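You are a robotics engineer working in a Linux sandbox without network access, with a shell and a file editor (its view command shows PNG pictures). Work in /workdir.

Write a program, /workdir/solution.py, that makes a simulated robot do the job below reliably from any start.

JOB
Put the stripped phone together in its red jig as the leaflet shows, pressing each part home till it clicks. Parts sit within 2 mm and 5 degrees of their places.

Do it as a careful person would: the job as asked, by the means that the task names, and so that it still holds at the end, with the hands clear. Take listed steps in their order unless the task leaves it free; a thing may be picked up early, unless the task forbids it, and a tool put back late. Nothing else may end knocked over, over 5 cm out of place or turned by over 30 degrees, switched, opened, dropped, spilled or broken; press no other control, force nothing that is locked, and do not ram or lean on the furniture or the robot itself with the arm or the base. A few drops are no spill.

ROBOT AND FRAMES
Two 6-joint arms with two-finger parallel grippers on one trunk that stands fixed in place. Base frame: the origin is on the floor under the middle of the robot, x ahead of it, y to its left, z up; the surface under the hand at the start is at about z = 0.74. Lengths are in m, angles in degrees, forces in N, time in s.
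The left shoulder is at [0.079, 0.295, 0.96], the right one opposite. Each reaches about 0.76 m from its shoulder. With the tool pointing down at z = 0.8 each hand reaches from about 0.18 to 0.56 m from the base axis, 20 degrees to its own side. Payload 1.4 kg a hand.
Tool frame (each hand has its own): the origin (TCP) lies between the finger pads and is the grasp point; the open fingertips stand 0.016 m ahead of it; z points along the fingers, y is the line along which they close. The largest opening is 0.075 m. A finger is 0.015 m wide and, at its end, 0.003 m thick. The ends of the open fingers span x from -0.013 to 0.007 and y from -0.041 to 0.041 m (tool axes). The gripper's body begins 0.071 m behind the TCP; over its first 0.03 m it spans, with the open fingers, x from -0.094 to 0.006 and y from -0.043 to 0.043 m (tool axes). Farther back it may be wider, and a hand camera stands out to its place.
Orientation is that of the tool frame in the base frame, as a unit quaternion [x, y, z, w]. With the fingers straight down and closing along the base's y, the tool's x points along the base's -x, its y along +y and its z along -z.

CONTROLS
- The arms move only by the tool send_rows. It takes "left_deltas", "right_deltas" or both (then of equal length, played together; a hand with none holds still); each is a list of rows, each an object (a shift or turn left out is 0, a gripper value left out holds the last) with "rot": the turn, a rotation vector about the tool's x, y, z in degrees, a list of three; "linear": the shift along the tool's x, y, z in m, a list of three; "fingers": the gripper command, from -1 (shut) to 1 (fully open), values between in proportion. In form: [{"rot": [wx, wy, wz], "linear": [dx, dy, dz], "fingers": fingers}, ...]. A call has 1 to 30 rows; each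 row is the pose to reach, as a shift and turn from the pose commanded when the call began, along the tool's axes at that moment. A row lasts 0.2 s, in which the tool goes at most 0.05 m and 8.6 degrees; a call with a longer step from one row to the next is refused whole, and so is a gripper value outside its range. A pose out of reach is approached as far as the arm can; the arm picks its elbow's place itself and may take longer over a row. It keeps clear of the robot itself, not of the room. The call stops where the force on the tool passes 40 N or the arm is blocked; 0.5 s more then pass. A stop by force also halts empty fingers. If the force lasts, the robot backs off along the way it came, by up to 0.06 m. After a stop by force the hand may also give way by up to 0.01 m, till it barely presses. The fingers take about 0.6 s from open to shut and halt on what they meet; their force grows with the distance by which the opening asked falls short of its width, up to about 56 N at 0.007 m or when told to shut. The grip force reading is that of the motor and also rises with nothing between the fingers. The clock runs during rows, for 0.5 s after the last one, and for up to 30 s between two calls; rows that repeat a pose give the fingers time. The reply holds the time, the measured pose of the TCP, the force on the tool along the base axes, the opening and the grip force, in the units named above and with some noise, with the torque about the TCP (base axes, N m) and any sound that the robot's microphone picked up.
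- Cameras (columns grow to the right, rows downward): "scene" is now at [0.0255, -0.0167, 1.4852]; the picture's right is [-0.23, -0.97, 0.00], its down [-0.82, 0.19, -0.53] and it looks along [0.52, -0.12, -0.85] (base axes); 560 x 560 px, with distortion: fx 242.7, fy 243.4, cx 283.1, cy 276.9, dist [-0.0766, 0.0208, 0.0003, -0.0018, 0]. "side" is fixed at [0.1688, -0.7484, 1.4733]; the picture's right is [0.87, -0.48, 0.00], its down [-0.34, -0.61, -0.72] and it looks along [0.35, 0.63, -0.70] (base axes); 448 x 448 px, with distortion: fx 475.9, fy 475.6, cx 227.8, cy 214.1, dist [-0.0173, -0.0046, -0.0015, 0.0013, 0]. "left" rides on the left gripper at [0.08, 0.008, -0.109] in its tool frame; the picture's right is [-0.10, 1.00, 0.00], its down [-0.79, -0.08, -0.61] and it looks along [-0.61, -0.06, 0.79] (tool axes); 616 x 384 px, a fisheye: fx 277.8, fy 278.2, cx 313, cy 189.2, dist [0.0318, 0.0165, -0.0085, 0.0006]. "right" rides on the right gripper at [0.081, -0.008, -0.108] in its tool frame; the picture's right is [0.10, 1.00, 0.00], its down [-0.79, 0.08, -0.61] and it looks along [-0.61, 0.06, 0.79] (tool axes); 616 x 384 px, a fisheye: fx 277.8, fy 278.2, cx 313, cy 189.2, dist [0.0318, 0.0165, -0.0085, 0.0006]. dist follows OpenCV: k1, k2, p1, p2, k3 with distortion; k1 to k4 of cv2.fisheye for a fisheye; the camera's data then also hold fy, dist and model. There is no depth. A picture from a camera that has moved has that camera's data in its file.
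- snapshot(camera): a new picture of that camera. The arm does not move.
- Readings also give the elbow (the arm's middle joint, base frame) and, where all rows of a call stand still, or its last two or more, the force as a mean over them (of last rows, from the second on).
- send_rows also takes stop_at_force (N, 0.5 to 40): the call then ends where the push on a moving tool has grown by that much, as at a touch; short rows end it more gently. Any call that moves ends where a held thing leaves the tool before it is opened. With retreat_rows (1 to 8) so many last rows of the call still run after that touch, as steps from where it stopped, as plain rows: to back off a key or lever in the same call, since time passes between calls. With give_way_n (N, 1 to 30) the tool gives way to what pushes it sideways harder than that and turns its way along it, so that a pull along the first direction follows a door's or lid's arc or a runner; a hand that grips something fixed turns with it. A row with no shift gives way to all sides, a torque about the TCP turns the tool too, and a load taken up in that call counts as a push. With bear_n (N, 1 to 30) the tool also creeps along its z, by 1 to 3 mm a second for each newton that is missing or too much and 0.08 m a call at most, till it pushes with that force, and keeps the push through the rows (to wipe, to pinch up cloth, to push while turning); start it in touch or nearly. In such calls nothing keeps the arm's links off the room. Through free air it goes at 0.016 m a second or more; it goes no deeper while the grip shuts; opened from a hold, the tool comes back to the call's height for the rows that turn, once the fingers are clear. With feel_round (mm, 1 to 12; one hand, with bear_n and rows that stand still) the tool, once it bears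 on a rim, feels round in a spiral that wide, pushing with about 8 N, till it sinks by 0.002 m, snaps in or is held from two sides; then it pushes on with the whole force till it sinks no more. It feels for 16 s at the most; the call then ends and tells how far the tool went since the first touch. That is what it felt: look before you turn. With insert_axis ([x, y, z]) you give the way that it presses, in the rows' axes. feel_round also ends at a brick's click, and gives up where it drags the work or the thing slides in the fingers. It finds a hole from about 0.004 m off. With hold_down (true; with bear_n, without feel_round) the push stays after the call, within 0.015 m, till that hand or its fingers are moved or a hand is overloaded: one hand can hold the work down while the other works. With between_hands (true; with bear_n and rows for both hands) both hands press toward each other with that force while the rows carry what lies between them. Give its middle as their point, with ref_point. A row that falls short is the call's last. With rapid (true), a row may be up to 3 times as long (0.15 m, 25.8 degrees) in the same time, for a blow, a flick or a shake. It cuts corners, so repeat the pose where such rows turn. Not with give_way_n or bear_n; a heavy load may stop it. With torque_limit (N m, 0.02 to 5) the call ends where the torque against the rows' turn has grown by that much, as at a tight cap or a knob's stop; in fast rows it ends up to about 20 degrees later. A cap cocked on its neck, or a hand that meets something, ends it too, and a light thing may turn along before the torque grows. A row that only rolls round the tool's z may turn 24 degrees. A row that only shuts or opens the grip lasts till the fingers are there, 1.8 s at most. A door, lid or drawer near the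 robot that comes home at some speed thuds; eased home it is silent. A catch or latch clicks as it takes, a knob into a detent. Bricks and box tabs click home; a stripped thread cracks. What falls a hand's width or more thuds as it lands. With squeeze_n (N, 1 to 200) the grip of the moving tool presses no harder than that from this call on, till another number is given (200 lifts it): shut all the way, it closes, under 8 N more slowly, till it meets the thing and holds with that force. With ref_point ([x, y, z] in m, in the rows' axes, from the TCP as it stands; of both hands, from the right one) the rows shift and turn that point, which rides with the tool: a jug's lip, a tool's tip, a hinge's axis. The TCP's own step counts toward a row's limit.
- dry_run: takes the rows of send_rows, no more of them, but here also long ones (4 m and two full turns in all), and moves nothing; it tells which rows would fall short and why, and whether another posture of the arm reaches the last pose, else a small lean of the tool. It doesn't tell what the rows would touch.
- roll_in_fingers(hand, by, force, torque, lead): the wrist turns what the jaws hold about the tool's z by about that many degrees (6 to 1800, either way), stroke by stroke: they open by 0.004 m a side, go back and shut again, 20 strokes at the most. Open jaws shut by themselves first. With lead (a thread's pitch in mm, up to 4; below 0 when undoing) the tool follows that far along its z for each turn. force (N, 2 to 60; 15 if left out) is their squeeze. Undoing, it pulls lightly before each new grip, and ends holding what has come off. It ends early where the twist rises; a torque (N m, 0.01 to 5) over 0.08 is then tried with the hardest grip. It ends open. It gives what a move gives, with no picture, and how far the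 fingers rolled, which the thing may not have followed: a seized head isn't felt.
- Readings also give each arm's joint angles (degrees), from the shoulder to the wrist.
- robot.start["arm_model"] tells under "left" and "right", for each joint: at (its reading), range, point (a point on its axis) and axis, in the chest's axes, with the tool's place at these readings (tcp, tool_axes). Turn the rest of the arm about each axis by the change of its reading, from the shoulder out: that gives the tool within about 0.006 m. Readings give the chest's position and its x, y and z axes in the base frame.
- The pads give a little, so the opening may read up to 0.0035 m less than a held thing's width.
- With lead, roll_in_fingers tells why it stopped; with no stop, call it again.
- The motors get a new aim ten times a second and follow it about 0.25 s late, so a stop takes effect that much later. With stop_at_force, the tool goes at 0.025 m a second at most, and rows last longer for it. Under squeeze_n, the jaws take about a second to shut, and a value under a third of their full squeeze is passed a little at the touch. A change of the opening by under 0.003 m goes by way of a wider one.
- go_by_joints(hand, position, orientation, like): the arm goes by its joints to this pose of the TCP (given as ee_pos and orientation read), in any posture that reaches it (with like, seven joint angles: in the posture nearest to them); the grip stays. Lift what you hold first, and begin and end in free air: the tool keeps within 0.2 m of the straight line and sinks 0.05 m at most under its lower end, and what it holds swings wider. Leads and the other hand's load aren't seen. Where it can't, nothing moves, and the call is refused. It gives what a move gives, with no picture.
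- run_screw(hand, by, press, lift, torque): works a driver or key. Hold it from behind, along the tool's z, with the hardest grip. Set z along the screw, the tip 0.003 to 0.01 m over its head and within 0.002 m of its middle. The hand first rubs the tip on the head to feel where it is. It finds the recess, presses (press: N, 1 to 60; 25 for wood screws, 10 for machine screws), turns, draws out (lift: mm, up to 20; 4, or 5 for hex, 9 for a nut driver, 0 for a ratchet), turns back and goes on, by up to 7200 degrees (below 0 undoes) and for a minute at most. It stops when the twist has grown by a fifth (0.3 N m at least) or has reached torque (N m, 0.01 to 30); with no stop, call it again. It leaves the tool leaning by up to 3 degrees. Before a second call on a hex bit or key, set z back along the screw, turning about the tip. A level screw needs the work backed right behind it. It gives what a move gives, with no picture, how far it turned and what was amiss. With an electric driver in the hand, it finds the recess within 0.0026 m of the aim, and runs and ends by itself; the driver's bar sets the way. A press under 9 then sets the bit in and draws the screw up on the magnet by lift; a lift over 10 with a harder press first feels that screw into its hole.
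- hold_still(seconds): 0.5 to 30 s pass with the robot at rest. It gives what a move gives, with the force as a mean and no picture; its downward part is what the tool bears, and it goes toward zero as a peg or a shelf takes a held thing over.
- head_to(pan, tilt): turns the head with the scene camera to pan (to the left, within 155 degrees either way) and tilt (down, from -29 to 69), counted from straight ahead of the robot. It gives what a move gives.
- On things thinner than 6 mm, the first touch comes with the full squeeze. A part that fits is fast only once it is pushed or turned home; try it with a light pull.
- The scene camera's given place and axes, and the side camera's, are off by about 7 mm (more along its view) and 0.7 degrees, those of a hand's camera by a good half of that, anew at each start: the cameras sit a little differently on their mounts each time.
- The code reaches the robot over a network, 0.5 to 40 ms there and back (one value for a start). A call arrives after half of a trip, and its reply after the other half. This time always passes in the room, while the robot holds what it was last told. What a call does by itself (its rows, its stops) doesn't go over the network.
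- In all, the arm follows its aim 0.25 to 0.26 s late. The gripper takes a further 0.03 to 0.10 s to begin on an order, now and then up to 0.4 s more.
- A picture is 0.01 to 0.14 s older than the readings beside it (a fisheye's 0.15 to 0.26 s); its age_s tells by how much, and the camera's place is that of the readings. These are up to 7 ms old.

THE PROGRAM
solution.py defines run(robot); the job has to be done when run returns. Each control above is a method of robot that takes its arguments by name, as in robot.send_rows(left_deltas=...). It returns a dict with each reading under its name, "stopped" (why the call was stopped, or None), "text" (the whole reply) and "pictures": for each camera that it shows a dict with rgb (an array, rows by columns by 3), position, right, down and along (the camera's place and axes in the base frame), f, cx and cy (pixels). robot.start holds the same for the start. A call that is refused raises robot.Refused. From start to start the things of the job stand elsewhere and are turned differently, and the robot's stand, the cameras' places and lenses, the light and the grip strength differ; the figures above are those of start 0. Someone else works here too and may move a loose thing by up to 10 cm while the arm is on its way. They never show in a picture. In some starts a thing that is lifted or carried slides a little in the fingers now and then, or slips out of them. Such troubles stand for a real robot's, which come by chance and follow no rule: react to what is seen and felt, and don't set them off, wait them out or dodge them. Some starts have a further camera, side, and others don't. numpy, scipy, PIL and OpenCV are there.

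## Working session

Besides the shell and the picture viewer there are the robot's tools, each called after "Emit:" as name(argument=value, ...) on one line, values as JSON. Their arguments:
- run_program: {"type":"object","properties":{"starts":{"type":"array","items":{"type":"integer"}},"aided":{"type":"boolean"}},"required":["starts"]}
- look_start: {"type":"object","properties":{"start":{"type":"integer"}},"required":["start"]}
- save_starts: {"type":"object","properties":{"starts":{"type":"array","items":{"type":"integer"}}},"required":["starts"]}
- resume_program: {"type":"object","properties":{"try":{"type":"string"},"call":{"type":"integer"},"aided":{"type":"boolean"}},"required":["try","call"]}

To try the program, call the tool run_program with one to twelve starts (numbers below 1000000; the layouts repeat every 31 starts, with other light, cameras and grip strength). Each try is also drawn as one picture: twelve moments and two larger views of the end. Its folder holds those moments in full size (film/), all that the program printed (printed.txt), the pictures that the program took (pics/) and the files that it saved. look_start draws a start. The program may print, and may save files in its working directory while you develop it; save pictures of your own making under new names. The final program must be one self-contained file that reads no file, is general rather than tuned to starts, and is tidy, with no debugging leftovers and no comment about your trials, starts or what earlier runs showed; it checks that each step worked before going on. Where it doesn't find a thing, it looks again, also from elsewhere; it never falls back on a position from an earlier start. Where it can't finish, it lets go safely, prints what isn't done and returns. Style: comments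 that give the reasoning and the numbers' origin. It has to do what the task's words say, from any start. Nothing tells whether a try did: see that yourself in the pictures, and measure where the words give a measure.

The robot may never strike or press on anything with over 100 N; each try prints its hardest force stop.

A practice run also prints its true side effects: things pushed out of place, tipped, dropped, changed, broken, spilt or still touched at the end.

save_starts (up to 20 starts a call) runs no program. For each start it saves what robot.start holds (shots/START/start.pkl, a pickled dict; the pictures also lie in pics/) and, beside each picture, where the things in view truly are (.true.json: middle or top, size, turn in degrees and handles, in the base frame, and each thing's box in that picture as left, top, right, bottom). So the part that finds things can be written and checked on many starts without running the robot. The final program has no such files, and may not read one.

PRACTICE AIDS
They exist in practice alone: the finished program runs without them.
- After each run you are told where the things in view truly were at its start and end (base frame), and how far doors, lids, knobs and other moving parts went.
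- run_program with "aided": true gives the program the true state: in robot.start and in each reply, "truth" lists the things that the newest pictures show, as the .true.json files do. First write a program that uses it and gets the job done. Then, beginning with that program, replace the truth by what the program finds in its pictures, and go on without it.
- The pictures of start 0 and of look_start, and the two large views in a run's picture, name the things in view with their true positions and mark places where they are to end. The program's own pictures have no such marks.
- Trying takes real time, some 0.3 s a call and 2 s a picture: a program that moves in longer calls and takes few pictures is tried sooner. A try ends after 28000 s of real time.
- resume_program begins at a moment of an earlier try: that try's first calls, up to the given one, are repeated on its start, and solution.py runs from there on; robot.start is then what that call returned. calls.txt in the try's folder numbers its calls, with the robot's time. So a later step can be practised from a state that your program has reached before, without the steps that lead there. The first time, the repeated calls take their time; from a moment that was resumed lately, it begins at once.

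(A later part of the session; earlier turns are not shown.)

```bash
cd /workdir; cat src/a_geo.py src/b_view.py src/c_fingers.py
```

```text
import re
from itertools import islice, product

import cv2
import numpy as np
from scipy.ndimage import gaussian_filter1d
from scipy.optimize import linprog
from scipy.spatial.transform import Rotation
from scipy.special import ndtr

# ---------------------------------------------------------------- geometry

TABLE = 740.0                       # height of the bench, from the task sheet
DOWN = np.diag([-1.0, 1.0, -1.0])   # tool axes with the fingers straight down
DEG = np.pi / 180
norm = np.linalg.norm


def turn(axis, angle):
    """Rotation about base axis 0, 1 or 2."""
    c, s = np.cos(angle * DEG), np.sin(angle * DEG)
    i, j = (axis + 1) % 3, (axis + 2) % 3
    R = np.eye(3)
    R[i, i], R[i, j], R[j, i], R[j, j] = c, -s, s, c
    return R


def pose(R=None, p=(0, 0, 0)):
    T = np.eye(4)
    if R is not None:
        T[:3, :3] = R
    T[:3, 3] = p
    return T


def flat(x, y, z, yaw=0.0):
    """Pose of something that lies level."""
    return pose(turn(2, yaw), (x, y, z))


def inv(T):
    return pose(T[:3, :3].T, -T[:3, :3].T @ T[:3, 3])


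def carry(T, points):
    return np.asarray(points, float) @ T[:3, :3].T + T[:3, 3]


def step(x):
    """Pose from a shift and a rotation vector."""
    return pose(Rotation.from_rotvec(np.asarray(x[3:], float) * DEG).as_matrix(), x[:3])


def unstep(T):
    return np.r_[T[:3, 3], Rotation.from_matrix(T[:3, :3]).as_rotvec() / DEG]


def shifted(T, x=0.0, y=0.0, z=0.0):
    return pose(p=(x, y, z)) @ T


def yaw_of(T):
    return np.arctan2(T[1, 0], T[0, 0]) / DEG


def wrap(angle, period=360.0):
    return (angle + period / 2) % period - period / 2


def slopes(f, x, h=1e-3):
    """Jacobian of f at x by forward differences."""
    f0 = f(x)
    return np.stack([(f(x + h * e) - f0) / h for e in np.eye(len(x))], -1)


def outline(a, b, r=0.0, x=0.0, y=0.0):
    """Corners of an a by b rectangle round (x, y), rounded with radius r."""
    n = 5 if r else 1
    t = (np.arange(4)[:, None] + (np.arange(n) + 0.5) / n).ravel() * np.pi / 2
    d = np.c_[np.cos(t), np.sin(t)]
    return np.sign(d) * (a / 2 - r, b / 2 - r) + 1.008 * r * d + (x, y)


def grid(size, pitch):
    """Points all over a rectangle round the origin."""
    return np.array(list(product(*[np.linspace(-a / 2, a / 2, int(a / pitch) + 2) for a in size])))


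def at_height(xy, *heights):
    return np.vstack([np.c_[xy, np.full(len(xy), float(z))] for z in heights])


# ---------------------------------------------------------------- pictures

class View:
    """One picture and its lens."""
    ray_tables = {}

    def __init__(self, picture):
        self.rgb = cv2.GaussianBlur(picture["rgb"].astype(np.float32), (0, 0), 0.5)
        self.focal = np.array([picture["f"], picture.get("fy", picture["f"])])
        self.centre = np.array([picture["cx"], picture["cy"]])
        self.dist = list(picture.get("dist", [0.0] * 5))
        self.fisheye = picture.get("model") == "fisheye"
        u, _, v = np.linalg.svd(np.c_[picture["right"], picture["down"], picture["along"]])
        self.told = pose(u @ v, 1000 * np.array(picture["position"]))
        self.grey = np.full(3, 140.0)
        self.free = np.ones(self.rgb.shape[:2], np.float32)
        if self.fisheye:
            # The lens goes dark beyond about 65 degrees from its axis.
            self.free[self.rays()[..., 2] < np.cos(63 * DEG)] = 0

    def project(self, P):
        k = self.dist
        if self.fisheye:
            r = np.hypot(P[..., 0], P[..., 1]) + 1e-9
            t = np.minimum(np.arctan2(r, P[..., 2]), 1.5)
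            xy = P[..., :2] * (t * np.polyval(k[::-1] + [1], t * t) / r)[..., None]
        else:
            a, b = (P[..., i] / np.maximum(P[..., 2], 1.0) for i in (0, 1))
            r2 = np.minimum(a * a + b * b, 4.0)
            s = 1 + r2 * (k[0] + r2 * (k[1] + r2 * k[4]))
            xy = np.stack([a * s + 2 * k[2] * a * b + k[3] * (r2 + 2 * a * a),
                           b * s + 2 * k[3] * a * b + k[2] * (r2 + 2 * b * b)], -1)
        return xy * self.focal + self.centre

    def rays(self):
        """Unit ray of each pixel of a fisheye."""
        key = (*self.focal, *self.centre, *self.dist)
        if key not in View.ray_tables:
            h, w = self.rgb.shape[:2]
            xy = (np.dstack(np.meshgrid(np.arange(w), np.arange(h))) - self.centre) / self.focal
            t = d = norm(xy, axis=-1) + 1e-9
            for _ in range(10):
                t = d / np.polyval(self.dist[::-1] + [1], t * t)
            View.ray_tables[key] = np.dstack([xy * (np.sin(t) / d)[..., None], np.cos(t)])
        return View.ray_tables[key]

    def sample(self, uv):
        """Colours at a two-dimensional array of pixels, and which of them are in sight."""
        u, v = uv[..., 0].astype(np.float32), uv[..., 1].astype(np.float32)
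        return (cv2.remap(self.rgb, u, v, cv2.INTER_LINEAR),
                cv2.remap(self.free, u, v, cv2.INTER_LINEAR) > 0.99)

    def from_above(self, T, half, pitch):
        """The plane z = 0 of frame T (in the camera's frame) as a map with rows along y."""
        n = 2 * int(half / pitch) + 1
        x, y = np.meshgrid(*[(np.arange(2 * n) - n + 0.5) * pitch / 2] * 2)
        colour, free = self.sample(self.project(carry(T, np.dstack([x, y, 0 * x]))))
        return (cv2.resize(colour, (n, n), interpolation=cv2.INTER_AREA),
                free.reshape(n, 2, n, 2).all((1, 3)))

    def hide(self, points, margin):
        """Leave out what a convex body (camera's frame) covers."""
        cover = np.zeros(self.free.shape, np.uint8)
        ring = np.round(16 * self.project(along_edges(silhouette(points), 8))).astype(np.int32)
        cv2.fillPoly(cover, [ring], 1, shift=4)
        cv2.polylines(cover, [ring], True, 1, 2 * margin, shift=4)
        self.free = self.free * (1 - cover)


def silhouette(points):
    """The corners, in order, on the outline of a convex body as seen from the origin."""
    mid = points.mean(0) / norm(points.mean(0))
    across = np.cross(mid, np.eye(3)[np.argmin(abs(mid))])
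    plane = points @ np.c_[across, np.cross(mid, across)] / np.maximum(points @ mid, 1.0)[:, None]
    return points[cv2.convexHull(plane.astype(np.float32), returnPoints=False)[:, 0]]


def along_edges(corners, n):
    t = np.arange(n)[None, :, None] / n
    return (corners[:, None] * (1 - t) + np.roll(corners, -1, 0)[:, None] * t).reshape(-1, 3)


def outside_by(rays, points):
    """Angle by which each ray misses a convex body; the nearest edge's normal and distance."""
    a = silhouette(points)
    edge = np.roll(a, -1, 0) - a
    n = np.cross(a, edge)
    size = norm(n, axis=1) + 1e-12
    n /= (size * -np.sign(np.sum(n @ a.mean(0))))[:, None]
    miss = rays @ n.T
    k = miss.argmax(-1)
    depth = size[k] / (norm(np.cross(rays, edge[k]), axis=-1) + 1e-9)
    return np.take_along_axis(miss, k[..., None], -1)[..., 0], n[k], depth


class Match:
    """Compares a picture with convex faces that are painted one over the other.

    Light, gloss and background are hardly known, so the picture is cut into small tiles, and
    within each tile every face may take nearly whatever colour suits best. What counts then is
    where the blurred borders between the faces lie.
    """
    TILE = 10

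    def __init__(self, view, faces, T, blur):
        self.faces, self.blur = faces, blur / view.focal[0]
        rings = [along_edges(silhouette(carry(T, f)), 8 + int(np.ptp(f) / 2)) for f in faces]
        uv = view.project(np.vstack(rings))
        h, w = view.free.shape
        uv = uv[(uv > 0).all(1) & (uv < (w - 1, h - 1)).all(1)].astype(int)
        uv = uv[view.free[uv[:, 1], uv[:, 0]] > 0]
        corner = np.unique(uv // self.TILE, axis=0) * self.TILE
        # The tiles overlap, so that a border near a tile's rim still has both its sides.
        v, u = np.mgrid[-2:self.TILE + 2, -2:self.TILE + 2].reshape(2, -1)
        u, v = np.clip(corner[:, :1] + u, 0, w - 1), np.clip(corner[:, 1:] + v, 0, h - 1)
        self.rays, self.colour = view.rays()[v, u], view.rgb[v, u].astype(float)
        near = np.min([abs(outside_by(self.rays, carry(T, f))[0]) for f in faces], 0)
        self.use = view.free[v, u] * (near < (2 * blur + 1.5) / view.focal[0])

    def compare(self, T, usual, trust):
        """Residuals, their slopes for a step of T, and each face's area and colour in each tile.

        The background comes first, then the faces. Their usual colours count like so many
        pixels as trust says.
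        """
        cover, slope = np.zeros(self.use.shape), np.zeros(self.use.shape + (6,))
        covers, changes = [cover], []
        for face in self.faces[::-1]:
            miss, n, depth = outside_by(self.rays, carry(T, face))
            own = ndtr(-miss / self.blur)
            rate = np.exp(-0.5 * (miss / self.blur) ** 2) / (2.507 * self.blur * depth)
            lever = (self.rays * depth[..., None] - T[:3, 3]) @ T[:3, :3]
            n = n @ T[:3, :3]
            moved = rate[..., None] * np.concatenate([n, np.cross(lever, n) * DEG], -1)
            slope = np.where((own > cover)[..., None], moved, slope)
            cover = np.maximum(own, cover)
            covers.append(cover)
            changes.append(slope)
        use = self.use[..., None]
        share = np.diff(np.stack(covers + [np.ones_like(cover)], -1), axis=-1)[..., ::-1] * use
        across = share.transpose(0, 2, 1)
        solve = np.linalg.solve(across @ share + np.diag(trust), across)
        rest = self.colour * use - share @ usual
        colours = usual + solve @ rest
        J = np.einsum("tpkd,tkc->tpcd", np.stack(changes[::-1], 2), np.diff(colours, axis=1),
                      optimize=True).reshape(self.use.shape + (18,)) * use
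        J = (J - share @ (solve @ J)).reshape(self.use.shape + (3, 6))
        return self.colour * use - share @ colours, J, share.sum(1), colours


def fit_faces(view, faces, paints, T0, spread, blurs=(2.0, 1.3, 0.9)):
    """Pose of the faces in the camera's frame, near T0 within the given spreads, and its spreads.

    Paints are in per cent of the bench's grey; None stands for a face of unknown colour.
    """
    prior = np.diag(1 / np.square(spread))
    paints = [None] + list(paints)
    trust = np.array([0.02 if paint is None else 1.5 for paint in paints])
    usual = told = np.array([paint or (70, 70, 70) for paint in paints]) * view.grey / 100
    T, H = T0, prior
    for blur in blurs:
        match = Match(view, faces, T, blur)
        for _ in range(5 if match.use.any() else 0):
            r, J, area, colours = match.compare(T, usual, trust)
            usual = (np.einsum("tk,tkc->kc", area, colours) + 10 * told) / (area.sum(0) + 10)[:, None]
            # A tile weighs by how well it fits; its errors go together over some 24 numbers.
            noise = np.sqrt(24 * (np.square(r).sum((1, 2)) / (3 * match.use.sum(1) + 1) + 6))
            J = (J / noise[:, None, None, None]).reshape(-1, 6)
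            H = J.T @ J + prior
            x = np.linalg.solve(H, J.T @ (r / noise[:, None, None]).ravel() - prior @ unstep(inv(T0) @ T))
            T = T @ step(x)
            if norm(x[:3]) < 0.03 * blur and norm(x[3:]) < 0.1 * blur:
                break
    return T, np.sqrt(np.diag(np.linalg.inv(H)))


def vivid(colour):
    """Colours, given as shares of the bench's grey, with their tint stressed and black lifted."""
    mean = colour.mean(-1, keepdims=True)
    return (mean + 2 * (colour - mean) + 0.1).astype(np.float32)


def search(view, thing, T, reach, turns=180.0, shown=0.5):
    """Where the thing's top view fits, within reach (mm, or a pair) and turns (degrees) of T.

    Yields poses (camera's frame), the best first, each with a score from 0 to 1 for colours and
    edges together. This falls off where less of the thing is in sight than the share shown.
    """
    half = np.max(reach)
    pitch = max(0.5, thing.radius / 40, half / 150) / (1 if turns else 2)
    top = T @ pose(p=(0, 0, thing.top))
    eye = inv(top)[:3, 3]
    slant = np.clip(eye[:2] / eye[2], -3, 3)
    n = int((thing.radius + abs(slant).max() * thing.height) / pitch) + 3
    colour, free = view.from_above(top, half + (n + 1) * pitch, pitch)
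    soft = cv2.GaussianBlur(np.log(colour / view.grey + 0.25), (0, 0), 0.8)
    gx, gy = (cv2.Sobel(soft, -1, *d) / 8 for d in ((1, 0), (0, 1)))
    free = cv2.erode(free.astype(np.float32), np.ones((3, 3)))
    # Edge directions with their angle doubled, so that it doesn't matter which side is lighter.
    edge = np.square(gx + 1j * gy).sum(-1) * free / ((gx * gx + gy * gy).sum(-1) + 0.002)
    edge = np.dstack([edge.real, edge.imag])
    colour = colour / view.grey
    if thing.glossy:
        # Seen from straight above, it mirrors the lamps, which adds white to its paint.
        colour -= np.maximum(colour.min(-1, keepdims=True) - min(thing.pieces[0].paint) / 100, 0)
    colour = vivid(colour) * free[..., None]
    power = np.square(colour).sum(-1)
    paints = vivid(np.array([(0, 0, 0)] + [piece.paint or (0, 0, 0) for piece in thing.pieces]) / 100)
    painted = np.array([False] + [piece.paint is not None for piece in thing.pieces])
    blur = max(0.5, 1.1 * norm(eye) / view.focal[0] / pitch)

    def correlate(image, kernel):
        return cv2.matchTemplate(image.astype(np.float32), kernel.astype(np.float32), cv2.TM_CCORR)
    turns, best, best_yaw = min(turns, thing.symmetry / 2), 0.0, 0.0
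    count = int(np.ceil(turns * DEG * thing.radius / pitch / 1.5))
    for yaw in np.linspace(-turns, turns, 2 * count + 1):
        label, lines = np.zeros((2 * n + 1, 2 * n + 1), np.uint8), np.zeros((2 * n + 1, 2 * n + 1), complex)
        for k, piece in enumerate(thing.pieces):
            ring, foot = ((piece.outline @ turn(2, yaw)[:2, :2].T - slant * (z - thing.top)) / pitch + n
                          for z in (piece.high, piece.low))
            cv2.fillPoly(label, [np.round(16 * ring).astype(np.int32)], k + 1, shift=4)
            # On the side that faces the camera, the clearest edge is at the foot.
            ring = cv2.convexHull(np.vstack([ring, foot]).astype(np.float32))[:, 0]
            for a, b in zip(ring, np.roll(ring, -1, 0)):
                u, v = np.round(np.linspace(a, b, int(norm(b - a)) + 2)).astype(int).T
                lines[v, u] = -(complex(*(b - a)) / (norm(b - a) + 1e-9)) ** 2
        known = cv2.GaussianBlur(1.0 * painted[label], (0, 0), blur) + 1e-6
        model = cv2.GaussianBlur(paints[label] * painted[label, None], (0, 0), blur) / known[..., None]
        # Small pieces count nearly like large ones; where unknown colours bleed in, little counts.
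        weight = known ** 4 * painted[label] / np.sqrt(np.bincount(label.ravel())[label] + 20)
        own = weight * np.square(model).sum(-1)
        both, full = correlate(colour, model * weight[..., None]), correlate(free, own) + 1e-6
        # The hand's shadow takes up to half of the light.
        shade = np.clip(both / full, 0.45, 1.4)
        misfit = (correlate(power, weight) / full - 2 * shade * both / full) / shade ** 2 + 1
        edges = correlate(edge, np.dstack([lines.real, lines.imag]))
        # What is hidden doesn't count, unless it is most of the thing.
        edges = edges / np.maximum(correlate(free, abs(lines)), 0.8 * shown * abs(lines).sum())
        score = (np.exp(-0.5 * np.maximum(misfit, 0) / 0.35 ** 2) * np.maximum(edges, 0)
                 * np.minimum(full / (shown * own.sum()), 1))
        best, best_yaw = np.maximum(score, best), np.where(score > best, yaw, best_yaw)
    xy = (np.indices(best.shape)[::-1].reshape(2, -1).T - len(best) // 2) * pitch
    best = best.ravel() * (abs(xy) <= reach).all(1)
    while True:
        k = best.argmax()
        yield T @ flat(*xy[k], 0, best_yaw.flat[k]) if best[k] else T, float(best[k])
        best[norm(xy - xy[k], axis=1) < 0.7 * thing.radius + 3] = 0


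# ---------------------------------------------------------------- the gripper in its camera

# Sections of a finger in the tool's frame, measured from its outline in the hand camera:
# (z, x of the camera's side, x of the far side, thickness).
TIP = [(16.0, 6.2, -4.3, 2.7), (-4.0, 6.7, -24.0, 6.0)]
SHANK = [(-4.0, 6.7, -24.0, 6.0), (-40.0, 7.0, -61.0, 20.0), (-58.0, 7.0, -75.0, 23.0)]
TIP_END = np.array([1.0, 0.0, 16.0])


def fingers(sections, opening):
    return [np.array([(x, side * (opening / 2 + 0.28 + t), z)
                      for z, near, far, thick in sections for x in (near, far) for t in (0, thick)])
            for side in (-1, 1)]


def hide_gripper(view, tool, opening):
    for body, margin in ((TIP, 2), (SHANK, 3)):
        for finger in fingers(body, opening):
            view.hide(carry(tool, finger), margin)
    for width, z in ((opening + 50, -62), (110, -69)):
        view.hide(carry(tool, at_height(outline(101, width, x=-43), z, -90)), 3)


def find_fingertips(view, tool, opening):
    """The tool's frame in the camera's, from the dark open fingertips; None if they don't show."""
    light = np.log(view.rgb.sum(-1) + 30)
    tips = fingers(TIP, opening)
    corners = np.array([(6.2, side * (opening / 2 + 1.5), 16.0) for side in (-1, 1)])
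    seen = []
    for tip, corner in zip(tips, corners):
        # The mount's error moves a tip by up to 25 pixels.
        u, v = np.round(view.project(carry(tool, corner))).astype(int)
        shape = 1.0 * (outside_by(view.rays()[v - 8:v + 19, u - 16:u + 17], carry(tool, tip))[0] > 0)
        score = cv2.matchTemplate(light[v - 38:v + 49, u - 46:u + 47], shape.astype(np.float32),
                                  cv2.TM_CCOEFF_NORMED)
        _, best, _, (du, dv) = cv2.minMaxLoc(score)
        if best < 0.7:
            return None
        seen += [u + du - 30, v + dv - 30]

    def where(x):
        return view.project(carry(tool, corners + x)).ravel()
    shift = np.linalg.lstsq(slopes(where, np.zeros(3)), seen - where(np.zeros(3)), rcond=None)[0]
    tool = tool @ pose(p=shift)
    whole = view.free.copy()
    for finger in fingers([(z + 3, near, far, thick + 12) for z, near, far, thick in SHANK], opening - 12):
        view.hide(carry(tool, finger), 1)
    tool, spread = fit_faces(view, tips, [None, None], tool, [5, 5, 5, 0.3, 0.1, 0.3])
    view.free = whole
    return tool if spread[:3].max() < 0.5 else None
```

```bash
cd /workdir; cat src/d_things.py src/e_plate.py src/f_arm.py
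```

```text
# ---------------------------------------------------------------- the things

class Piece:
    """A rounded block of a thing, from height low to high; a mere marking if these are equal."""

    def __init__(self, paint, size, low, high, at=(0, 0), r=0.0):
        self.paint, self.size, self.low, self.high = paint, size, low, high
        self.outline = outline(*size, r, *at)


def disc(paint, across, low, high, at=(0, 0)):
    return Piece(paint, (across, across), low, high, at, across / 2)


class Thing:
    """Pieces from the bottom up, round an origin under the middle of the first."""

    def __init__(self, name, pieces, symmetry=360, glossy=False):
        self.name, self.pieces, self.symmetry, self.glossy = name, pieces, symmetry, glossy
        self.size, self.top = np.array(pieces[0].size, float), pieces[0].high
        self.height = max(piece.high for piece in pieces)
        self.radius = norm(pieces[0].outline, axis=1).max()
        self.faces, self.paints = [], []
        for piece in pieces:
            if piece.low < piece.high:
                self.faces.append(at_height(piece.outline, piece.low, piece.high))
                self.paints.append(None)
            self.faces.append(at_height(piece.outline, piece.high))
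            self.paints.append(piece.paint)


class Part(Thing):
    def __init__(self, name, slot, seat, across, pieces, tips=-2.2, push=(0, 0), post=None, apart=0, **looks):
        super().__init__(name, pieces, **looks)
        self.slot, self.seat, self.across = flat(*slot, POSTS), flat(*seat), across
        self.tips, self.push = tips, flat(*push, 0)
        self.post = 0.72 * self.size if post is None else np.array(post)
        self.posts = [self.slot @ flat(x, 0, 0) for x in {-apart / 2, apart / 2}]


class Plate(Thing):
    def __init__(self, name, pieces, foot, tint, edge, fall, lighter):
        super().__init__(name, pieces)
        self.foot, self.fall, self.lighter = foot, fall, lighter
        self.tint, self.edge = np.array(tint, float), np.array(edge, float)


POSTS, CHASSIS, PROUD = 13.0, 12.0, 2.0
SILVER, BLACK, DARK = (122, 121, 123), (32, 31, 32), (46, 45, 46)
MACRO = Part("macro camera", (62, -62), (-39.9, -17.8, 10), "xy", [
    Piece((115, 90, 38), (8.6, 8.6), 0, 2.8), disc((20, 20, 22), 6.2, 2.8, 3.7),
    disc((24, 34, 75), 3.0, 3.7, 3.7)], symmetry=90)
CAMERA = Part("main camera", (0, -62), (-55.9, -17.8, 10), "y", [
    Piece(SILVER, (11.5, 11.5), 0, 3.4), disc((40, 40, 42), 9.4, 3.4, 4.6), disc((26, 40, 85), 3.8, 4.6, 4.6)],
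    symmetry=90)
BOARD = Part("main board", (-62, -8), (-44.8, 7.9, 10), "x", [
    Piece((48, 80, 54), (35.8, 33.8), 0, 1.6), Piece((42, 42, 40), (18.6, 20.7), 2.4, 2.4, (-5.7, 3.8)),
    Piece(SILVER, (8.5, 11.6), 2.3, 2.3, (11.5, 9)), Piece(DARK, (4, 9.2), 2.3, 2.3, (14.4, -11.1))])
SHIELD = Part("copper shield", (62, 56), (-50.6, 11.7, 11.8), "xy", [
    Piece((118, 75, 45), (18, 20), 0, 2.2)], symmetry=180)
SPEAKER = Part("loudspeaker", (-62, 56), (53.9, 16.6, 10), "x", [
    Piece(DARK, (17.6, 16.8), 0, 4), Piece(SILVER, (13, 10), 4, 4), Piece(DARK, (9.6, 6.6), 4, 4)], symmetry=180)
CHARGER = Part("charging board", (62, -8), (53.7, -3.6, 10), "x", [
    Piece((42, 68, 112), (18, 18.8), 0, 1.6), Piece(DARK, (3.8, 8.9), 2.5, 2.5, (-5.3, 0.4)),
    Piece(SILVER, (6, 7.8), 1.6, 2.9, (5.6, 0))])
MOTOR = Part("vibration motor", (-62, -62), (53.8, -20.3, 10), "x", [
    disc((128, 120, 122), 9.9, 0, 2.7), disc((130, 45, 40), 7.3, 2.7, 2.7)], symmetry=0)
BATTERY = Part("battery", (-52, -92), (8.9, 0, 10), "y", [
    Piece((136, 130, 128), (64.4, 46.6), 0, 4.5, r=1.4), Piece((132, 99, 43), (5.1, 45.4), 4.5, 4.5, (-29.1, 0))],
    tips=1.0, post=(50, 32))
FLEX = Part("flex strip", (54, -92), (9, -3.2, 12.5), "y", [
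    Piece((112, 62, 30), (82, 8.1), 2.4, 2.4), Piece((85, 55, 30), (4, 9), 2.4, 2.4, (-38.8, 0)),
    Piece((85, 55, 30), (4, 9), 2.4, 2.4, (38.8, 0))], tips=-0.3, post=(6, 13), apart=78,
    symmetry=180, glossy=True)
COVER = Part("board cover", (0, 54), (-44.8, 0, 10), "y", [
    Piece(BLACK, (37, 54.8), 0, 6, r=2.6), Piece(SILVER, (4.6, 4.6), 6, 6, (-10.9, 20.9)),
    Piece((40, 39, 40), (16.1, 12), 6, 6, (3.1, 7.9)), disc(None, 9.3, 6, 6, (-11.1, -17.9)),
    disc(None, 7, 6, 6, (4.8, -17.7))], tips=2.5, post=(6, 60), apart=19)
FRAME = Part("inner frame", (0, -4), (0, 0, 10), "y", [
    Piece((107, 109, 113), (134.6, 61.4), 0, 6.6, r=7.4), Piece(None, (108.4, 56.7), 6.6, 6.6, (-10.9, 0), 4),
    Piece((135, 133, 130), (4.7, 4.7), 6.6, 6.6, (54.4, -20))], tips=2.5, push=(53, 0), post=(6, 68), apart=80)
PANEL = Part("back panel", (0, 92), (0, 0, 16.5), "y", [
    Piece((83, 81, 84), (134.6, 61.4), 0, 1.5, r=7.4), disc(None, 8.7, 1.5, 1.5, (-55.5, -17.8)),
    disc(None, 6.7, 1.5, 1.5, (-39.8, -17.9))], tips=-2.5, post=(100, 42))
BEZEL = Part("lens bezel", (0, -8), (-48, -17.8, 17.5), "xy", [
    Piece((122, 124, 128), (30, 14.9), 0, 1.2, r=6.1), disc((17, 17, 21), 7.5, 1.5, 1.5, (-8, 0)),
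    disc((17, 17, 21), 7.5, 1.5, 1.5, (8, 0))], symmetry=180)
ORDER = [MACRO, CAMERA, BOARD, SHIELD, SPEAKER, CHARGER, MOTOR, BATTERY, FLEX, COVER, FRAME, PANEL, BEZEL]
LARGE_PARTS = [BATTERY, FLEX, FRAME, PANEL]


def rest(name, size, parts):
    pieces = [Piece((114, 126, 133), size, 0, 4.3)]
    pieces += [Piece(p.pieces[0].paint, p.size, 4.3, 4.3, p.slot[:2, 3]) for p in parts
               if p.radius > 10 and p is not FRAME]
    return Plate(name, pieces, 4.3, (-1, 0, 1), (-0.5, 0, 1), 0.147, 1.4)


SMALL = rest("small rest", (183.3, 189.3), [p for p in ORDER if p not in LARGE_PARTS])
LARGE = rest("large rest", (203.4, 261.3), LARGE_PARTS)
# Once it is free, the post of one of these parts serves as a handle on its rest.
HANDLE = {SMALL: BOARD, LARGE: BATTERY}
JIG = Plate("jig", [Piece((110, 48, 37), (181.4, 105.5), 0, 8), Piece((100, 101, 103), (136, 62), 8, 8, r=7.4),
                    Piece((42, 42, 44), (65.2, 47.4), 8, 8, (8.9, 0))], 0, (1, -1, 0), (1, -1, 0), 0.8, 0.66)


# ---------------------------------------------------------------- plates as landmarks

def find_edges(view, plate, T, reach):
    """Where the plate's rim crosses short lines across it: model points, pixels, their normals."""
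    eye = inv(T)[:3, 3]
    points, outward = [], []
    for axis in (0, 1):
        for side in (-1, 1):
            run = np.arange(5, plate.size[1 - axis] - 4, 3.0) - plate.size[1 - axis] / 2
            P = np.zeros((len(run), 3))
            P[:, axis], P[:, 1 - axis] = side * plate.size[axis] / 2, run
            # On the sides that face the camera the colour ends at the plate's foot.
            P[:, 2] = plate.foot if side * eye[axis] > plate.size[axis] / 2 else plate.top
            points.append(P)
            outward.append(np.tile(side * np.eye(3)[axis], (len(run), 1)))
    P, out = np.vstack(points), np.vstack(outward)
    uv = view.project(carry(T, P))
    along = view.project(carry(T, P + np.cross(out, (0, 0, 0.1)))) - uv
    along /= norm(along, axis=1, keepdims=True) + 1e-9
    n = along[:, ::-1] * (1, -1)
    n *= np.sign(np.sum(n * (view.project(carry(T, P + 0.1 * out)) - uv), 1))[:, None]
    s = np.arange(-reach - 3, reach + 7.1, 0.5)
    line = uv[:, None] + s[:, None] * n[:, None]
    taken = [view.sample(line + k * along[:, None]) for k in (-1, 0, 1)]
    colour, free = np.mean([t[0] for t in taken], 0), np.all([t[1] for t in taken], 0)
    # From 3 pixels inside to 7 outside, past the plate's side, the tint must fall to plain grey.
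    light = colour.mean(-1) + 10
    tint = colour @ plate.tint / light
    inner, here, outer = np.s_[:, :-20], np.s_[:, 6:-14], np.s_[:, 20:]
    likely = (free[inner] & free[here] & free[outer]
              & (abs((tint[inner] - tint[outer]) / plate.fall - 1) < 0.55)
              & (abs(np.log(light[inner] / light[outer] / plate.lighter)) < 0.7))
    if likely.any():
        # From the bench to the cream leaflet it falls as much, but doesn't begin as high.
        likely &= abs(tint[inner] - np.median(tint[inner][likely])) < 0.5 * plate.fall
    steep = -gaussian_filter1d(colour @ plate.edge, 1.8, axis=1, order=1)[here]
    peak = np.pad((steep[:, 1:-1] >= steep[:, :-2]) & (steep[:, 1:-1] >= steep[:, 2:]), ((0, 0), (1, 1)))
    worth = steep * peak * likely / (plate.fall * light[inner])
    k, i = np.clip(worth.argmax(1), 1, steep.shape[1] - 2), np.arange(len(P))
    a, b, c = steep[i, k - 1], steep[i, k], steep[i, k + 1]
    place = s[k + 6] + 0.25 * (a - c) / np.minimum(a - 2 * b + c, -1e-9)
    good = worth[i, k] > 0.04
    return P[good], (uv + place[:, None] * n)[good], n[good], np.sum(free[:, 2 * reach] & free[:, 2 * reach + 20])


def fit_plate(view, plate, T0, prior, start=None):
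    """Refines the plate's pose T0 in the camera's frame; prior is the covariance of a step from it.

    Gives the pose and its covariance, or None if the rim isn't where it should be.
    """
    weight = np.linalg.inv(prior)
    x = np.zeros(6) if start is None else unstep(inv(T0) @ start)
    for reach in (16, 10, 6, 3, 2):
        P, uv, n, in_sight = find_edges(view, plate, T0 @ step(x), reach)
        if len(P) < 20:
            return None

        def miss(x):
            return np.sum((view.project(carry(T0 @ step(x), P)) - uv) * n, 1)
        J = slopes(miss, x)
        for scale in (0.5, 0.3, 0.2, 0.15, 0.15):
            r = miss(x)
            # Neighbouring points share their errors, so each counts as uncertain by 0.6 pixels.
            w = 1 / (1 + (r / (scale * reach)) ** 2) / max(0.6, 0.3 * reach) ** 2
            H = J.T @ (w[:, None] * J) + weight
            x = x - np.linalg.solve(H, J.T @ (w * r) + weight @ x)
    close = np.sum(abs(miss(x)) < 0.8)
    if close < max(20, 0.5 * in_sight):
        return None
    return T0 @ step(x), np.linalg.inv(H), close


def bench_grey(view, plate, T):
    """The colour of the bench round a plate, or None if too little of it shows."""
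    ring = np.vstack([along_edges(at_height(outline(*(plate.size + gap)), 0), 40) for gap in (30, 60)])
    colour, free = view.sample(view.project(carry(T, ring))[None])
    return np.median(colour[free], 0) if free.sum() > 40 else None


# ---------------------------------------------------------------- the arm's build

# From robot.start["arm_model"]. Joints: swing, shoulder, elbow, wrist pitch, wrist side, roll.
FOOT = {"left": np.array([60.0, 300.0, 960.0]), "right": np.array([60.0, -300.0, 960.0])}
SHOULDER_OUT, UPPER, FORE, WRIST, ELBOW_BEND = 20.0, 264.0, 252.24, 74.0, 13.76
WRIST_TO_TCP = np.array([44.0, 0.0, 166.3])
# With less bend than this in the elbow, small errors of the pose become large ones of the joints.
STRAIGHT = ELBOW_BEND + 15


class Setback(Exception):
    """A step didn't work; it may be tried again."""


class Lost(Setback):
    """A part isn't where it was thought to be."""


def forward(hand, q):
    swing = turn(2, q[0])
    slants = np.array([q[1], q[1] + q[2] - ELBOW_BEND, q[1] + q[2] + q[3]]) * DEG
    links = np.array([UPPER, FORE, WRIST])
    wrist = FOOT[hand] + swing @ (SHOULDER_OUT + links @ np.sin(slants), 0, links @ np.cos(slants))
    R = swing @ turn(1, q[1] + q[2] + q[3]) @ turn(0, q[4]) @ turn(2, q[5])
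    return pose(R, wrist + R @ WRIST_TO_TCP)


def inverse(hand, T):
    """Joint angles for a pose of the tool; where it is too far, the elbow comes out under 13.76."""
    wrist = T[:3, 3] - T[:3, :3] @ WRIST_TO_TCP - FOOT[hand]
    swing = np.arctan2(wrist[1], wrist[0]) / DEG
    R = turn(2, -swing) @ T[:3, :3]
    side = np.arcsin(-R[1, 2]) / DEG
    pitch = np.arctan2(R[0, 2], R[2, 2]) / DEG % 360
    roll = yaw_of((turn(1, pitch) @ turn(0, side)).T @ R)
    out = np.hypot(*wrist[:2]) - SHOULDER_OUT - WRIST * np.sin(pitch * DEG)
    up = wrist[2] - WRIST * np.cos(pitch * DEG)
    c = (out ** 2 + up ** 2 - UPPER ** 2 - FORE ** 2) / (2 * UPPER * FORE)
    bend = np.arccos(np.clip(c, -1, 1))
    shoulder = (np.arctan2(out, up) - np.arctan2(FORE * np.sin(bend), UPPER + FORE * np.cos(bend))) / DEG
    elbow = bend / DEG + ELBOW_BEND - 100 * max(c - 1, 0)
    return np.array([swing, shoulder, elbow, pitch - shoulder - elbow, side, roll])


def steerable(hand, T, pivot):
    """Joint angles for T; where the arm would be too straight, the tool leans out about the pivot."""
    out = pivot - FOOT[hand]
    axis = np.array([0, 0, 0, out[1], -out[0], 0]) / norm(out[:2])
    for lean in np.arange(0, 40, 0.2):
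        q = inverse(hand, pose(p=pivot) @ step(lean * axis) @ pose(p=-pivot) @ T)
        if q[2] >= STRAIGHT:
            return q
    raise Setback(f"the {hand} arm doesn't reach so far")


def leeway(q):
    """Degrees left before a joint's stop, or before the arm is too straight.

    Only the latter may be overstepped, as a slight lean makes up for it: 5 degrees for 25.
    """
    stops = min(140 - q[2], 84 - abs(q[3]), 84 - abs(q[4]), 114 - abs(q[5]))
    # By dry_run, the robot's chest stops the wrist at x = 230 and the hand's camera at x = 190.
    wrist, camera = carry(forward("right", q), [-WRIST_TO_TCP, (80, 0, -109)])[:, 0]
    return min(q[2] - STRAIGHT, stops) if stops > -4 and wrist > 245 and camera > 205 else -np.inf


def lever_arms(hand, q):
    """How far the hand lies out from the shoulder, elbow and wrist, each as a share of its most."""
    fore = FORE * np.sin((q[1] + q[2] - ELBOW_BEND) * DEG)
    hand_out = 130 * np.sin((q[1] + q[2] + q[3]) * DEG)
    return np.array([(UPPER * np.sin(q[1] * DEG) + fore + hand_out) / 500,
                     (fore + hand_out) / 300, hand_out / 130])


class Reckoning:
    """Kalman filter for where the hands truly are, given their readings, and where the plates lie.

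    For each arm it holds the zero errors of the joints, their sag under the hand's weight, an
    error of the tool's frame, and a part that is forgotten as the arm moves on (play in the gears
    and all that isn't modelled).
    """
    PLAY = np.array([0.15, 0.12, 0.12, 0.2, 0.25, 0.3])

    def __init__(self):
        self.forget()

    def forget(self):
        arm = np.r_[[2.0] * 6, [1.0] * 3, [1.0] * 3, [0.5] * 3, self.PLAY]
        self.x = np.zeros(2 * len(arm))
        self.P = np.diag(np.tile(arm, 2) ** 2)
        self.slot = {"left": np.arange(len(arm)), "right": len(arm) + np.arange(len(arm))}
        self.last = {}

    def put(self, name, T, spread):
        """Starts a plate anew at pose T, uncertain by so many mm and degrees."""
        if name not in self.slot:
            self.slot[name] = len(self.x) + np.arange(3)
            self.x, self.P = np.pad(self.x, (0, 3)), np.pad(self.P, (0, 3))
        i = self.slot[name]
        self.x[i] = T[0, 3], T[1, 3], yaw_of(T)
        self.P[i, :] = self.P[:, i] = 0
        self.P[i, i] = np.square([spread[0], spread[0], spread[1]])

    def loosen(self, name):
        """Allows for a loose plate having been nudged since it was last seen."""
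        self.P[self.slot[name], self.slot[name]] += np.square([8.0, 8.0, 2.0])

    def place(self, name, x=None):
        px, py, yaw = (self.x if x is None else x)[self.slot[name]]
        return flat(px, py, TABLE, yaw)

    def kept(self, hand, q):
        return np.exp(-norm(q - self.last.get(hand, q)) / 40)

    def tool(self, hand, q, x=None):
        e = (self.x if x is None else x)[self.slot[hand]]
        sag = np.r_[0, e[6:9] * lever_arms(hand, q), 0, 0]
        return forward(hand, q + e[:6] + sag + self.kept(hand, q) * e[15:]) @ step(e[9:15])

    def joints(self, hand, T):
        """The readings with which the tool truly is at T."""
        tip = carry(T, TIP_END)
        q = steerable(hand, T, tip)
        for _ in range(5):
            q = steerable(hand, T @ inv(self.tool(hand, q)) @ forward(hand, q), tip)
        return q

    def move_on(self, hand, q):
        i, kept = self.slot[hand][15:], self.kept(hand, q)
        self.x[i] *= kept
        self.P[i, :] *= kept
        self.P[:, i] *= kept
        self.P[i, i] += (1.1 - kept ** 2) * self.PLAY ** 2
        self.last[hand] = q

    def expect(self, hand, name):
        """The plate's pose in the tool's frame, and the slopes of a step from it."""
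        def seen(x):
            return inv(self.tool(hand, self.last[hand], x)) @ self.place(name, x)
        T = seen(self.x)
        return T, slopes(lambda x: unstep(inv(T) @ seen(x)), self.x)

    def learn(self, hand, name, seen, covariance):
        """Takes in a fit that had this filter's expectation as its prior."""
        _, H = self.expect(hand, name)
        prior = H @ self.P @ H.T
        gain = self.P @ H.T @ np.linalg.inv(prior)
        for _ in range(4):
            now = inv(self.tool(hand, self.last[hand])) @ self.place(name)
            self.x = self.x + gain @ unstep(inv(now) @ seen)
        self.P = self.P - gain @ (prior - covariance) @ gain.T
        self.P = (self.P + self.P.T) / 2
```

```bash
cd /workdir; cat src/g_hand.py dev/wrap.py dev/e7.py dev/e10.py
```

```text
# ---------------------------------------------------------------- moving a hand

def upright(heading, lean=0.0):
    """Tool axes: fingers down, camera behind the heading, tips leaning forward."""
    return turn(2, heading) @ turn(1, -lean) @ DOWN


def tip_at(R, point):
    """The tool's pose with these axes and the end of its fingers at the point."""
    return pose(R, point - R @ TIP_END)


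class Hand:
    # Friction holds each joint until its aim is this far off (degrees, measured by slow steps).
    STICK = np.array([0.3, 1.3, 1.2, 0.9, 0.7, 0.7])
    # Every arrival ends with the joints turning slowly this way, as they do when the hand sinks.
    # Friction and play are then the same each time, and the joints trail their aims by about LAG.
    WAY = np.array([1.0, 1.0, 1.0, -1.0, 1.0, 1.0])
    RUN_UP = np.array([0.5, 0.2, 0.9, 1.0, 1.1, 1.0])
    # N m for each degree between aim and reading, measured by pressing on the jig.
    STIFFNESS = np.array([80, 80, 80, 10, 10, 10]) * DEG
    LAG = np.array([0.28, 0.77, 0.2, -0.15, 0.46, 0.38])

    def __init__(self, robot, name, reckoning, sounds):
        self.robot, self.name, self.reckoning, self.sounds = robot, name, reckoning, sounds
        self.held, self.stopped, self.grey = None, False, np.full(3, 140.0)
        self.take(robot.start)
        self.aim, self.lag, self.arrivals = self.read, self.LAG, 0
        view = View(robot.start["pictures"][name])
        self.in_camera, self.calibrated = inv(view.told) @ self.read, False
        self.calibrate(view)

    def calibrate(self, view):
        found = find_fingertips(view, self.in_camera, self.opening)
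        if found is not None:
            self.in_camera, self.calibrated = found, True

    def listen(self, reply):
        """A part that goes home snaps; one that comes out again pops."""
        self.sounds += re.findall("snap|pop", reply.get("heard") or "")

    def take(self, reply):
        self.listen(reply)
        self.reply = reply
        self.read = pose(Rotation.from_quat(reply[self.name + "_orientation"]).as_matrix(),
                         1000 * np.array(reply[self.name + "_ee_pos"]))
        self.q = inverse(self.name, self.read)
        self.opening = 1000 * reply[self.name + "_grip_width"]
        self.force = np.array(reply[self.name + "_force"])

    def tip(self):
        return carry(self.tool(), TIP_END)

    def tool(self):
        return self.reckoning.tool(self.name, self.q)

    def camera(self):
        return self.tool() @ inv(self.in_camera)

    def joints(self, T):
        return self.reckoning.joints(self.name, T)

    def reset(self, T):
        """Goes to a pose by the joints, after which the commanded pose is known exactly."""
        self.take(self.robot.go_by_joints(
            hand=self.name, position=list(T[:3, 3] / 1000),
            orientation=list(Rotation.from_matrix(T[:3, :3]).as_quat())))
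        self.aim, self.stopped = T, bool(self.reply["stopped"])
        if self.stopped:
            self.aim = self.read
            raise Setback(f"the {self.name} arm stopped on its way")

    def start_afresh(self):
        """Rises clear of the work from wherever a stop has left the hand."""
        self.send(self.rise(max(TABLE + 55 - self.tip()[2], 10)))
        self.reset(self.aim)

    def send(self, path, opening=None, **how):
        """Plays one row for each set of joint angles."""
        aims = [self.aim]
        for q in path:
            start, x = aims[-1], unstep(inv(aims[-1]) @ forward(self.name, q))
            n = int(max(norm(x[:3]) / 48, norm(x[3:]) / 8.3)) + 1
            aims += [start @ step(x * (k + 1) / n) for k in range(n)]
        for first in range(1, len(aims), 30):
            rows = []
            for aim in aims[first:first + 30]:
                x = unstep(inv(self.aim) @ aim)
                rows.append({"linear": list(x[:3] / 1000), "rot": list(x[3:])})
                if opening is not None:
                    rows[-1]["fingers"] = float(np.clip(opening / 37.5 - 1, -1, 1))
            self.take(self.robot.send_rows(**{self.name + "_deltas": rows}, **how))
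            self.aim = aim
            if self.reply["stopped"] or "out of reach" in self.reply["text"]:
                self.aim, self.stopped = self.read, True
                raise Setback(f"the {self.name} arm stopped: {self.reply['stopped'] or 'out of reach'}")

    def aimed(self):
        return inverse(self.name, self.aim)

    def relax(self):
        """Aims the joints where they are."""
        self.send([self.q] * 2)

    def grip(self, opening, rows=2, press=0.0, **how):
        """Moves the fingers. Their jolt frees the joints, so these must first be aimed where they are."""
        if not press and abs(self.aimed() - self.q).max() > 0.45:
            self.relax()
        aim = self.q + self.lag + self.load((0, 0, -press)) if press else self.aimed()
        self.send([aim] * rows, opening, **how)

    def rise(self, by):
        """Rows that lift the hand straight up. They are long and lead each joint by its friction, so
        that all joints start at once; else the tips would first sweep sideways."""
        n = int(by / 21) + 1
        ups = [self.joints(shifted(self.tool(), z=by * (k + 1) / n)) for k in range(n)]
        return [up + self.STICK * np.clip((ups[-1] - self.q) / 0.3, -1, 1) for up in ups + ups[-1:]]

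    def swing(self, start, end):
        """Rows from one set of joint angles to another, eased, and never below the lower end."""
        def tip(q):
            return carry(self.reckoning.tool(self.name, q), TIP_END)
        twist = norm(unstep(inv(forward(self.name, start)) @ forward(self.name, end))[3:])
        far = max(norm(tip(end) - tip(start)) / 25, norm(end - start) / 5, twist / 4.8)
        n = int(np.ceil(max(far, 1.3 * np.sqrt(far))))
        path = []
        for t in 0.5 - 0.5 * np.cos(np.arange(1, n + 1) * np.pi / n):
            q = start + t * (end - start)
            for _ in range(2):
                low = tip(start)[2] + t * (tip(end)[2] - tip(start)[2]) - tip(q)[2]
                q[1] += low / (tip(q + np.eye(6)[1])[2] - tip(q)[2])
            path.append(q)
        # Drawing the arm in, the shoulder trails by up to 2 degrees, which lets the hand hang 18 mm low.
        drawing = np.clip(np.diff([q[1] for q in [start] + path]) / 0.5, -1, 0)
        return list(path + drawing[:, None] * (0, 2, 0, 0, 0, 0))

    def arrive(self, T, over=0.0, press=0.0, opening=None):
        """Comes down on the true pose T, always in the same way.

        On the way there the tips keep so high over the bench; at the end they press so hard.
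        """
        def lacking(T):
            return TABLE + over - carry(T, TIP_END)[2]
        q = self.joints(T)
        high = self.joints(shifted(T, z=6)) + self.lag - self.WAY * self.RUN_UP
        back = high - 2 * self.WAY * self.STICK
        path = self.rise(lacking(self.tool())) if lacking(self.tool()) > 5 else [self.aimed()]
        if lacking(T) > 25:
            path += self.swing(path[-1], self.joints(shifted(T, z=lacking(T))))
        path = path + self.swing(path[-1], back) if over or abs(back - path[-1]).max() > 6 else [back]
        path += [back] + list(np.linspace(high - 0.6 * self.WAY * self.STICK, q + self.lag, 6))
        # Trailing takes the aim up to 20 mm under the bench; more would be a blow.
        if min(carry(self.reckoning.tool(self.name, row), TIP_END)[2] for row in path) < TABLE - 25:
            raise Setback(f"the {self.name} hand's way leads into the bench")
        if press:
            path += [q + self.lag + self.load((0, 0, -k * press), q) for k in (0.3, 0.65, 1)]
        self.send(path + path[-1:], opening)
        if not press and not self.touches():
            self.arrivals += 1
            self.lag = self.lag + np.clip(q - self.q, -1, 1) / min(self.arrivals + 1, 6)

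    def squeezes(self):
        """The grip force reads 14 N or more with a part between the fingers, and under 2 N without."""
        return self.reply[self.name + "_grasp_force"] > 6

    def touches(self):
        """After an arrival in free air, friction shows as an upward force of less than 2 N."""
        return self.force[2] > 2.3

    def load(self, force, q=None):
        """How far the joints' aims must lead for the tips to push with this force, and only so."""
        J = slopes(lambda q: carry(forward(self.name, q), TIP_END), self.q if q is None else q)
        return J.T @ np.array(force, float) / (1000 * DEG * self.STIFFNESS)

    def look(self):
        """A picture without the gripper in it."""
        reply = self.robot.snapshot(camera=self.name)
        self.listen(reply)
        self.picture = reply["pictures"][self.name]
        view = View(self.picture)
        view.grey = self.grey
        if not self.calibrated and self.opening > 60:
            self.calibrate(view)
        hide_gripper(view, self.in_camera, self.opening)
        self.reckoning.move_on(self.name, self.q)
        return view

    def sight(self, view, plate, start=None):
        """Fits a plate in the picture and learns from it; says whether that worked."""
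        T, H = self.reckoning.expect(self.name, plate.name)
        T, prior = self.in_camera @ T, H @ self.reckoning.P @ H.T
        fit = fit_plate(view, plate, T, prior, start)
        if fit is None:
            tries = [fit_plate(view, plate, T, prior, T @ flat(x, y, 0))
                     for x in (-16, 0, 16) for y in (-16, 0, 16) if x or y]
            fit = max(filter(None, tries), key=lambda f: f[2], default=None)
        if fit is not None:
            self.reckoning.learn(self.name, plate.name, inv(self.in_camera) @ fit[0], fit[1])
            grey = bench_grey(view, plate, fit[0])
            view.grey = self.grey = self.grey if grey is None else grey
        return fit is not None


# ---------------------------------------------------------------- grips

class Grip:
    """A way to hold a level part: heading in its frame, lean, and a shift along the heading."""

    def __init__(self, part, heading, lean, along=0.0):
        self.part, self.heading, self.lean, self.along = part, heading, lean, along
        self.width = part.size[1 if heading % 180 == 0 else 0]
        R = upright(0, lean)
        # Leaning, the tips touch a thin part only near their lower corner.
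        middle = R @ (TIP_END + (np.clip(lean / 4, -4, 4), 0, 0))
        lowest = min((R @ (x, 0, TIP_END[2]))[2] for x in TIP[0][1:3])
        self.tool = flat(0, 0, 0, heading) @ pose(R, (along - middle[0], 0, -lowest))

    def at(self, T, height=0.0):
        """The tool's pose with the tips' lowest corner so high over the underside of the part at T."""
        return shifted(T @ self.tool, z=height)

    def __repr__(self):
        return f"Grip({self.heading}, {self.lean}, {self.along})"


def grips(part, across):
    """All grips that close across the given axes of a part."""
    for heading in [h for axis in across for h in {"y": (0, 180), "x": (90, -90)}[axis]]:
        spare = part.size[0 if heading % 180 == 0 else 1] / 2 - 12
        for along in [a for a in (0, -10, 10, -20, 20, -30, 30) if a == 0 or abs(a) <= spare]:
            for lean in range(-24, 37, 4):
                yield Grip(part, heading, lean, along)
import pickle, time, builtins
NOTES=open('notes.txt','w')
def note(*a): builtins.print('  ',*a,file=NOTES,flush=True)
def print(*a): note('>>',*a); builtins.print(*a)
LOG=[]
class Proxy:
    def __init__(s,r):
        s._r=r; s.start=r.start; s.Refused=r.Refused; s.tag='start'; s.last=r.start; s.truth={}; s.n=0; s.t0=time.time(); s.real={}
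        LOG.append(('start',dict(r.start),None)); s._truth(r.start)
    def _truth(s,r):
        for t in r.get('truth') or []: s.truth[t['name']]=t
    def __getattr__(s,name):
        f=getattr(s._r,name)
        def g(**kw):
            t=time.time(); r=f(**kw); s.n+=1; s._truth(r)
            a=s.real.setdefault(name,[0,0.]); a[0]+=1; a[1]+=time.time()-t
            ex=[l for l in r['text'].split('\n') if not l.startswith(('left_','right_','chest','head','clock','left joints allow','right joints allow'))]
            if name!='snapshot':
                s.last=r
                if ex: note('[%d %s]'%(s.n,name),ex)
            LOG.append((s.tag,{**s.last,**r},(name,kw)))
            return r
        return g
final_run=run
def run(robot):
    p=Proxy(robot); np.set_printoptions(precision=2,suppress=True,linewidth=200)
    try: main(p)
    finally:
        note('real time',round(time.time()-p.t0),{k:(v[0],round(v[1])) for k,v in p.real.items()},'clock',p.last['clock'])
        pickle.dump(LOG,open('log.pkl','wb'))
def true_pose(robot,name,z=None):
    t=robot.truth[name]; return flat(t['centre'][0]*1e3,t['centre'][1]*1e3,t['foot_top_z'][0]*1e3 if z is None else z,t['yaw'])
NAMES={MACRO:'macro camera',CAMERA:'main camera',BOARD:'green main board',SHIELD:'copper shield',SPEAKER:'black loudspeaker',CHARGER:'blue charging board',MOTOR:'vibration motor',BATTERY:'white phone battery',FLEX:'orange flex strip',COVER:'black board cover',FRAME:'silver inner frame',PANEL:'grey back panel',BEZEL:'twin lens bezel'}
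def tr(robot,part,job):
    t=robot.truth.get(NAMES[part]); c=robot.truth.get('bare chassis')
    if not t: return ''
    P=true_pose(robot,NAMES[part]); z=np.array(t['foot_top_z'])*1e3-740
    if c and norm((P-true_pose(robot,'bare chassis'))[:2,3])<100:
        return 'TRUTH %s tilt %s z %s'%(offset(P,true_pose(robot,'bare chassis',740)@part.seat),t['tilt'],z)
    return 'TRUTH abs %s yaw %s tilt %s z %s'%(P[:2,3],t['yaw'],t['tilt'],z)
def main(robot): final_run(robot)
def main(robot):
    rng=np.random.default_rng(int(abs(robot.start['left_ee_pos'][0]*1e5+robot.start['right_ee_pos'][1]*1e7)))
    job=Job(robot); done=set(); real=robot.send_rows
    def send_rows(**kw):
        for hand in job.hands:
            rows=kw.get(hand.name+'_deltas')
            if rows and hand.held and len(rows)>17 and 'fingers' not in rows[0] and hand.held[0].part not in done and hand.tip()[2]<TABLE+14 and gap(JIG,job.place(JIG),hand.tip())>0:
                part=hand.held[0].part
                if rng.random()<(0.7 if part in LARGE_PARTS else 0.35):
                    done.add(part); k=int(rng.integers(3,len(rows)-8)); rows=[dict(r) for r in rows[:k+3]]
                    for r in rows[k:]: r['fingers']=float(min(1,(hand.held[0].width+10)/37.5-1))
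                    r=dict(real(**{hand.name+'_deltas':rows})); r['stopped']='FAKE drop'; LOG[-1][1]['stopped']='FAKE drop'
                    note('DROP',part.name,hand.name,k,r[hand.name+'_ee_pos']); return r
        return real(**kw)
    robot.send_rows=send_rows
    if not job.attempt(3,job.survey): return
    for part in ORDER:
        job.heard=len(job.sounds)
        note('=====',[part.name],robot.n,robot.last['clock'],job.clicks())
        ok=job.attempt(9,job.fit,part)
        note('RESULT',part.name,part in done,ok,tr(robot,part,job))
        if not ok:
            builtins.print('FAILED',part.name); job.sounds.append('snap'); job.fitted.append(part); job.laid_with.pop(part,None); job.dropped=None
    job.attempt(3,job.leave)
_print=print
def print(*a): note('>>',*a)
```

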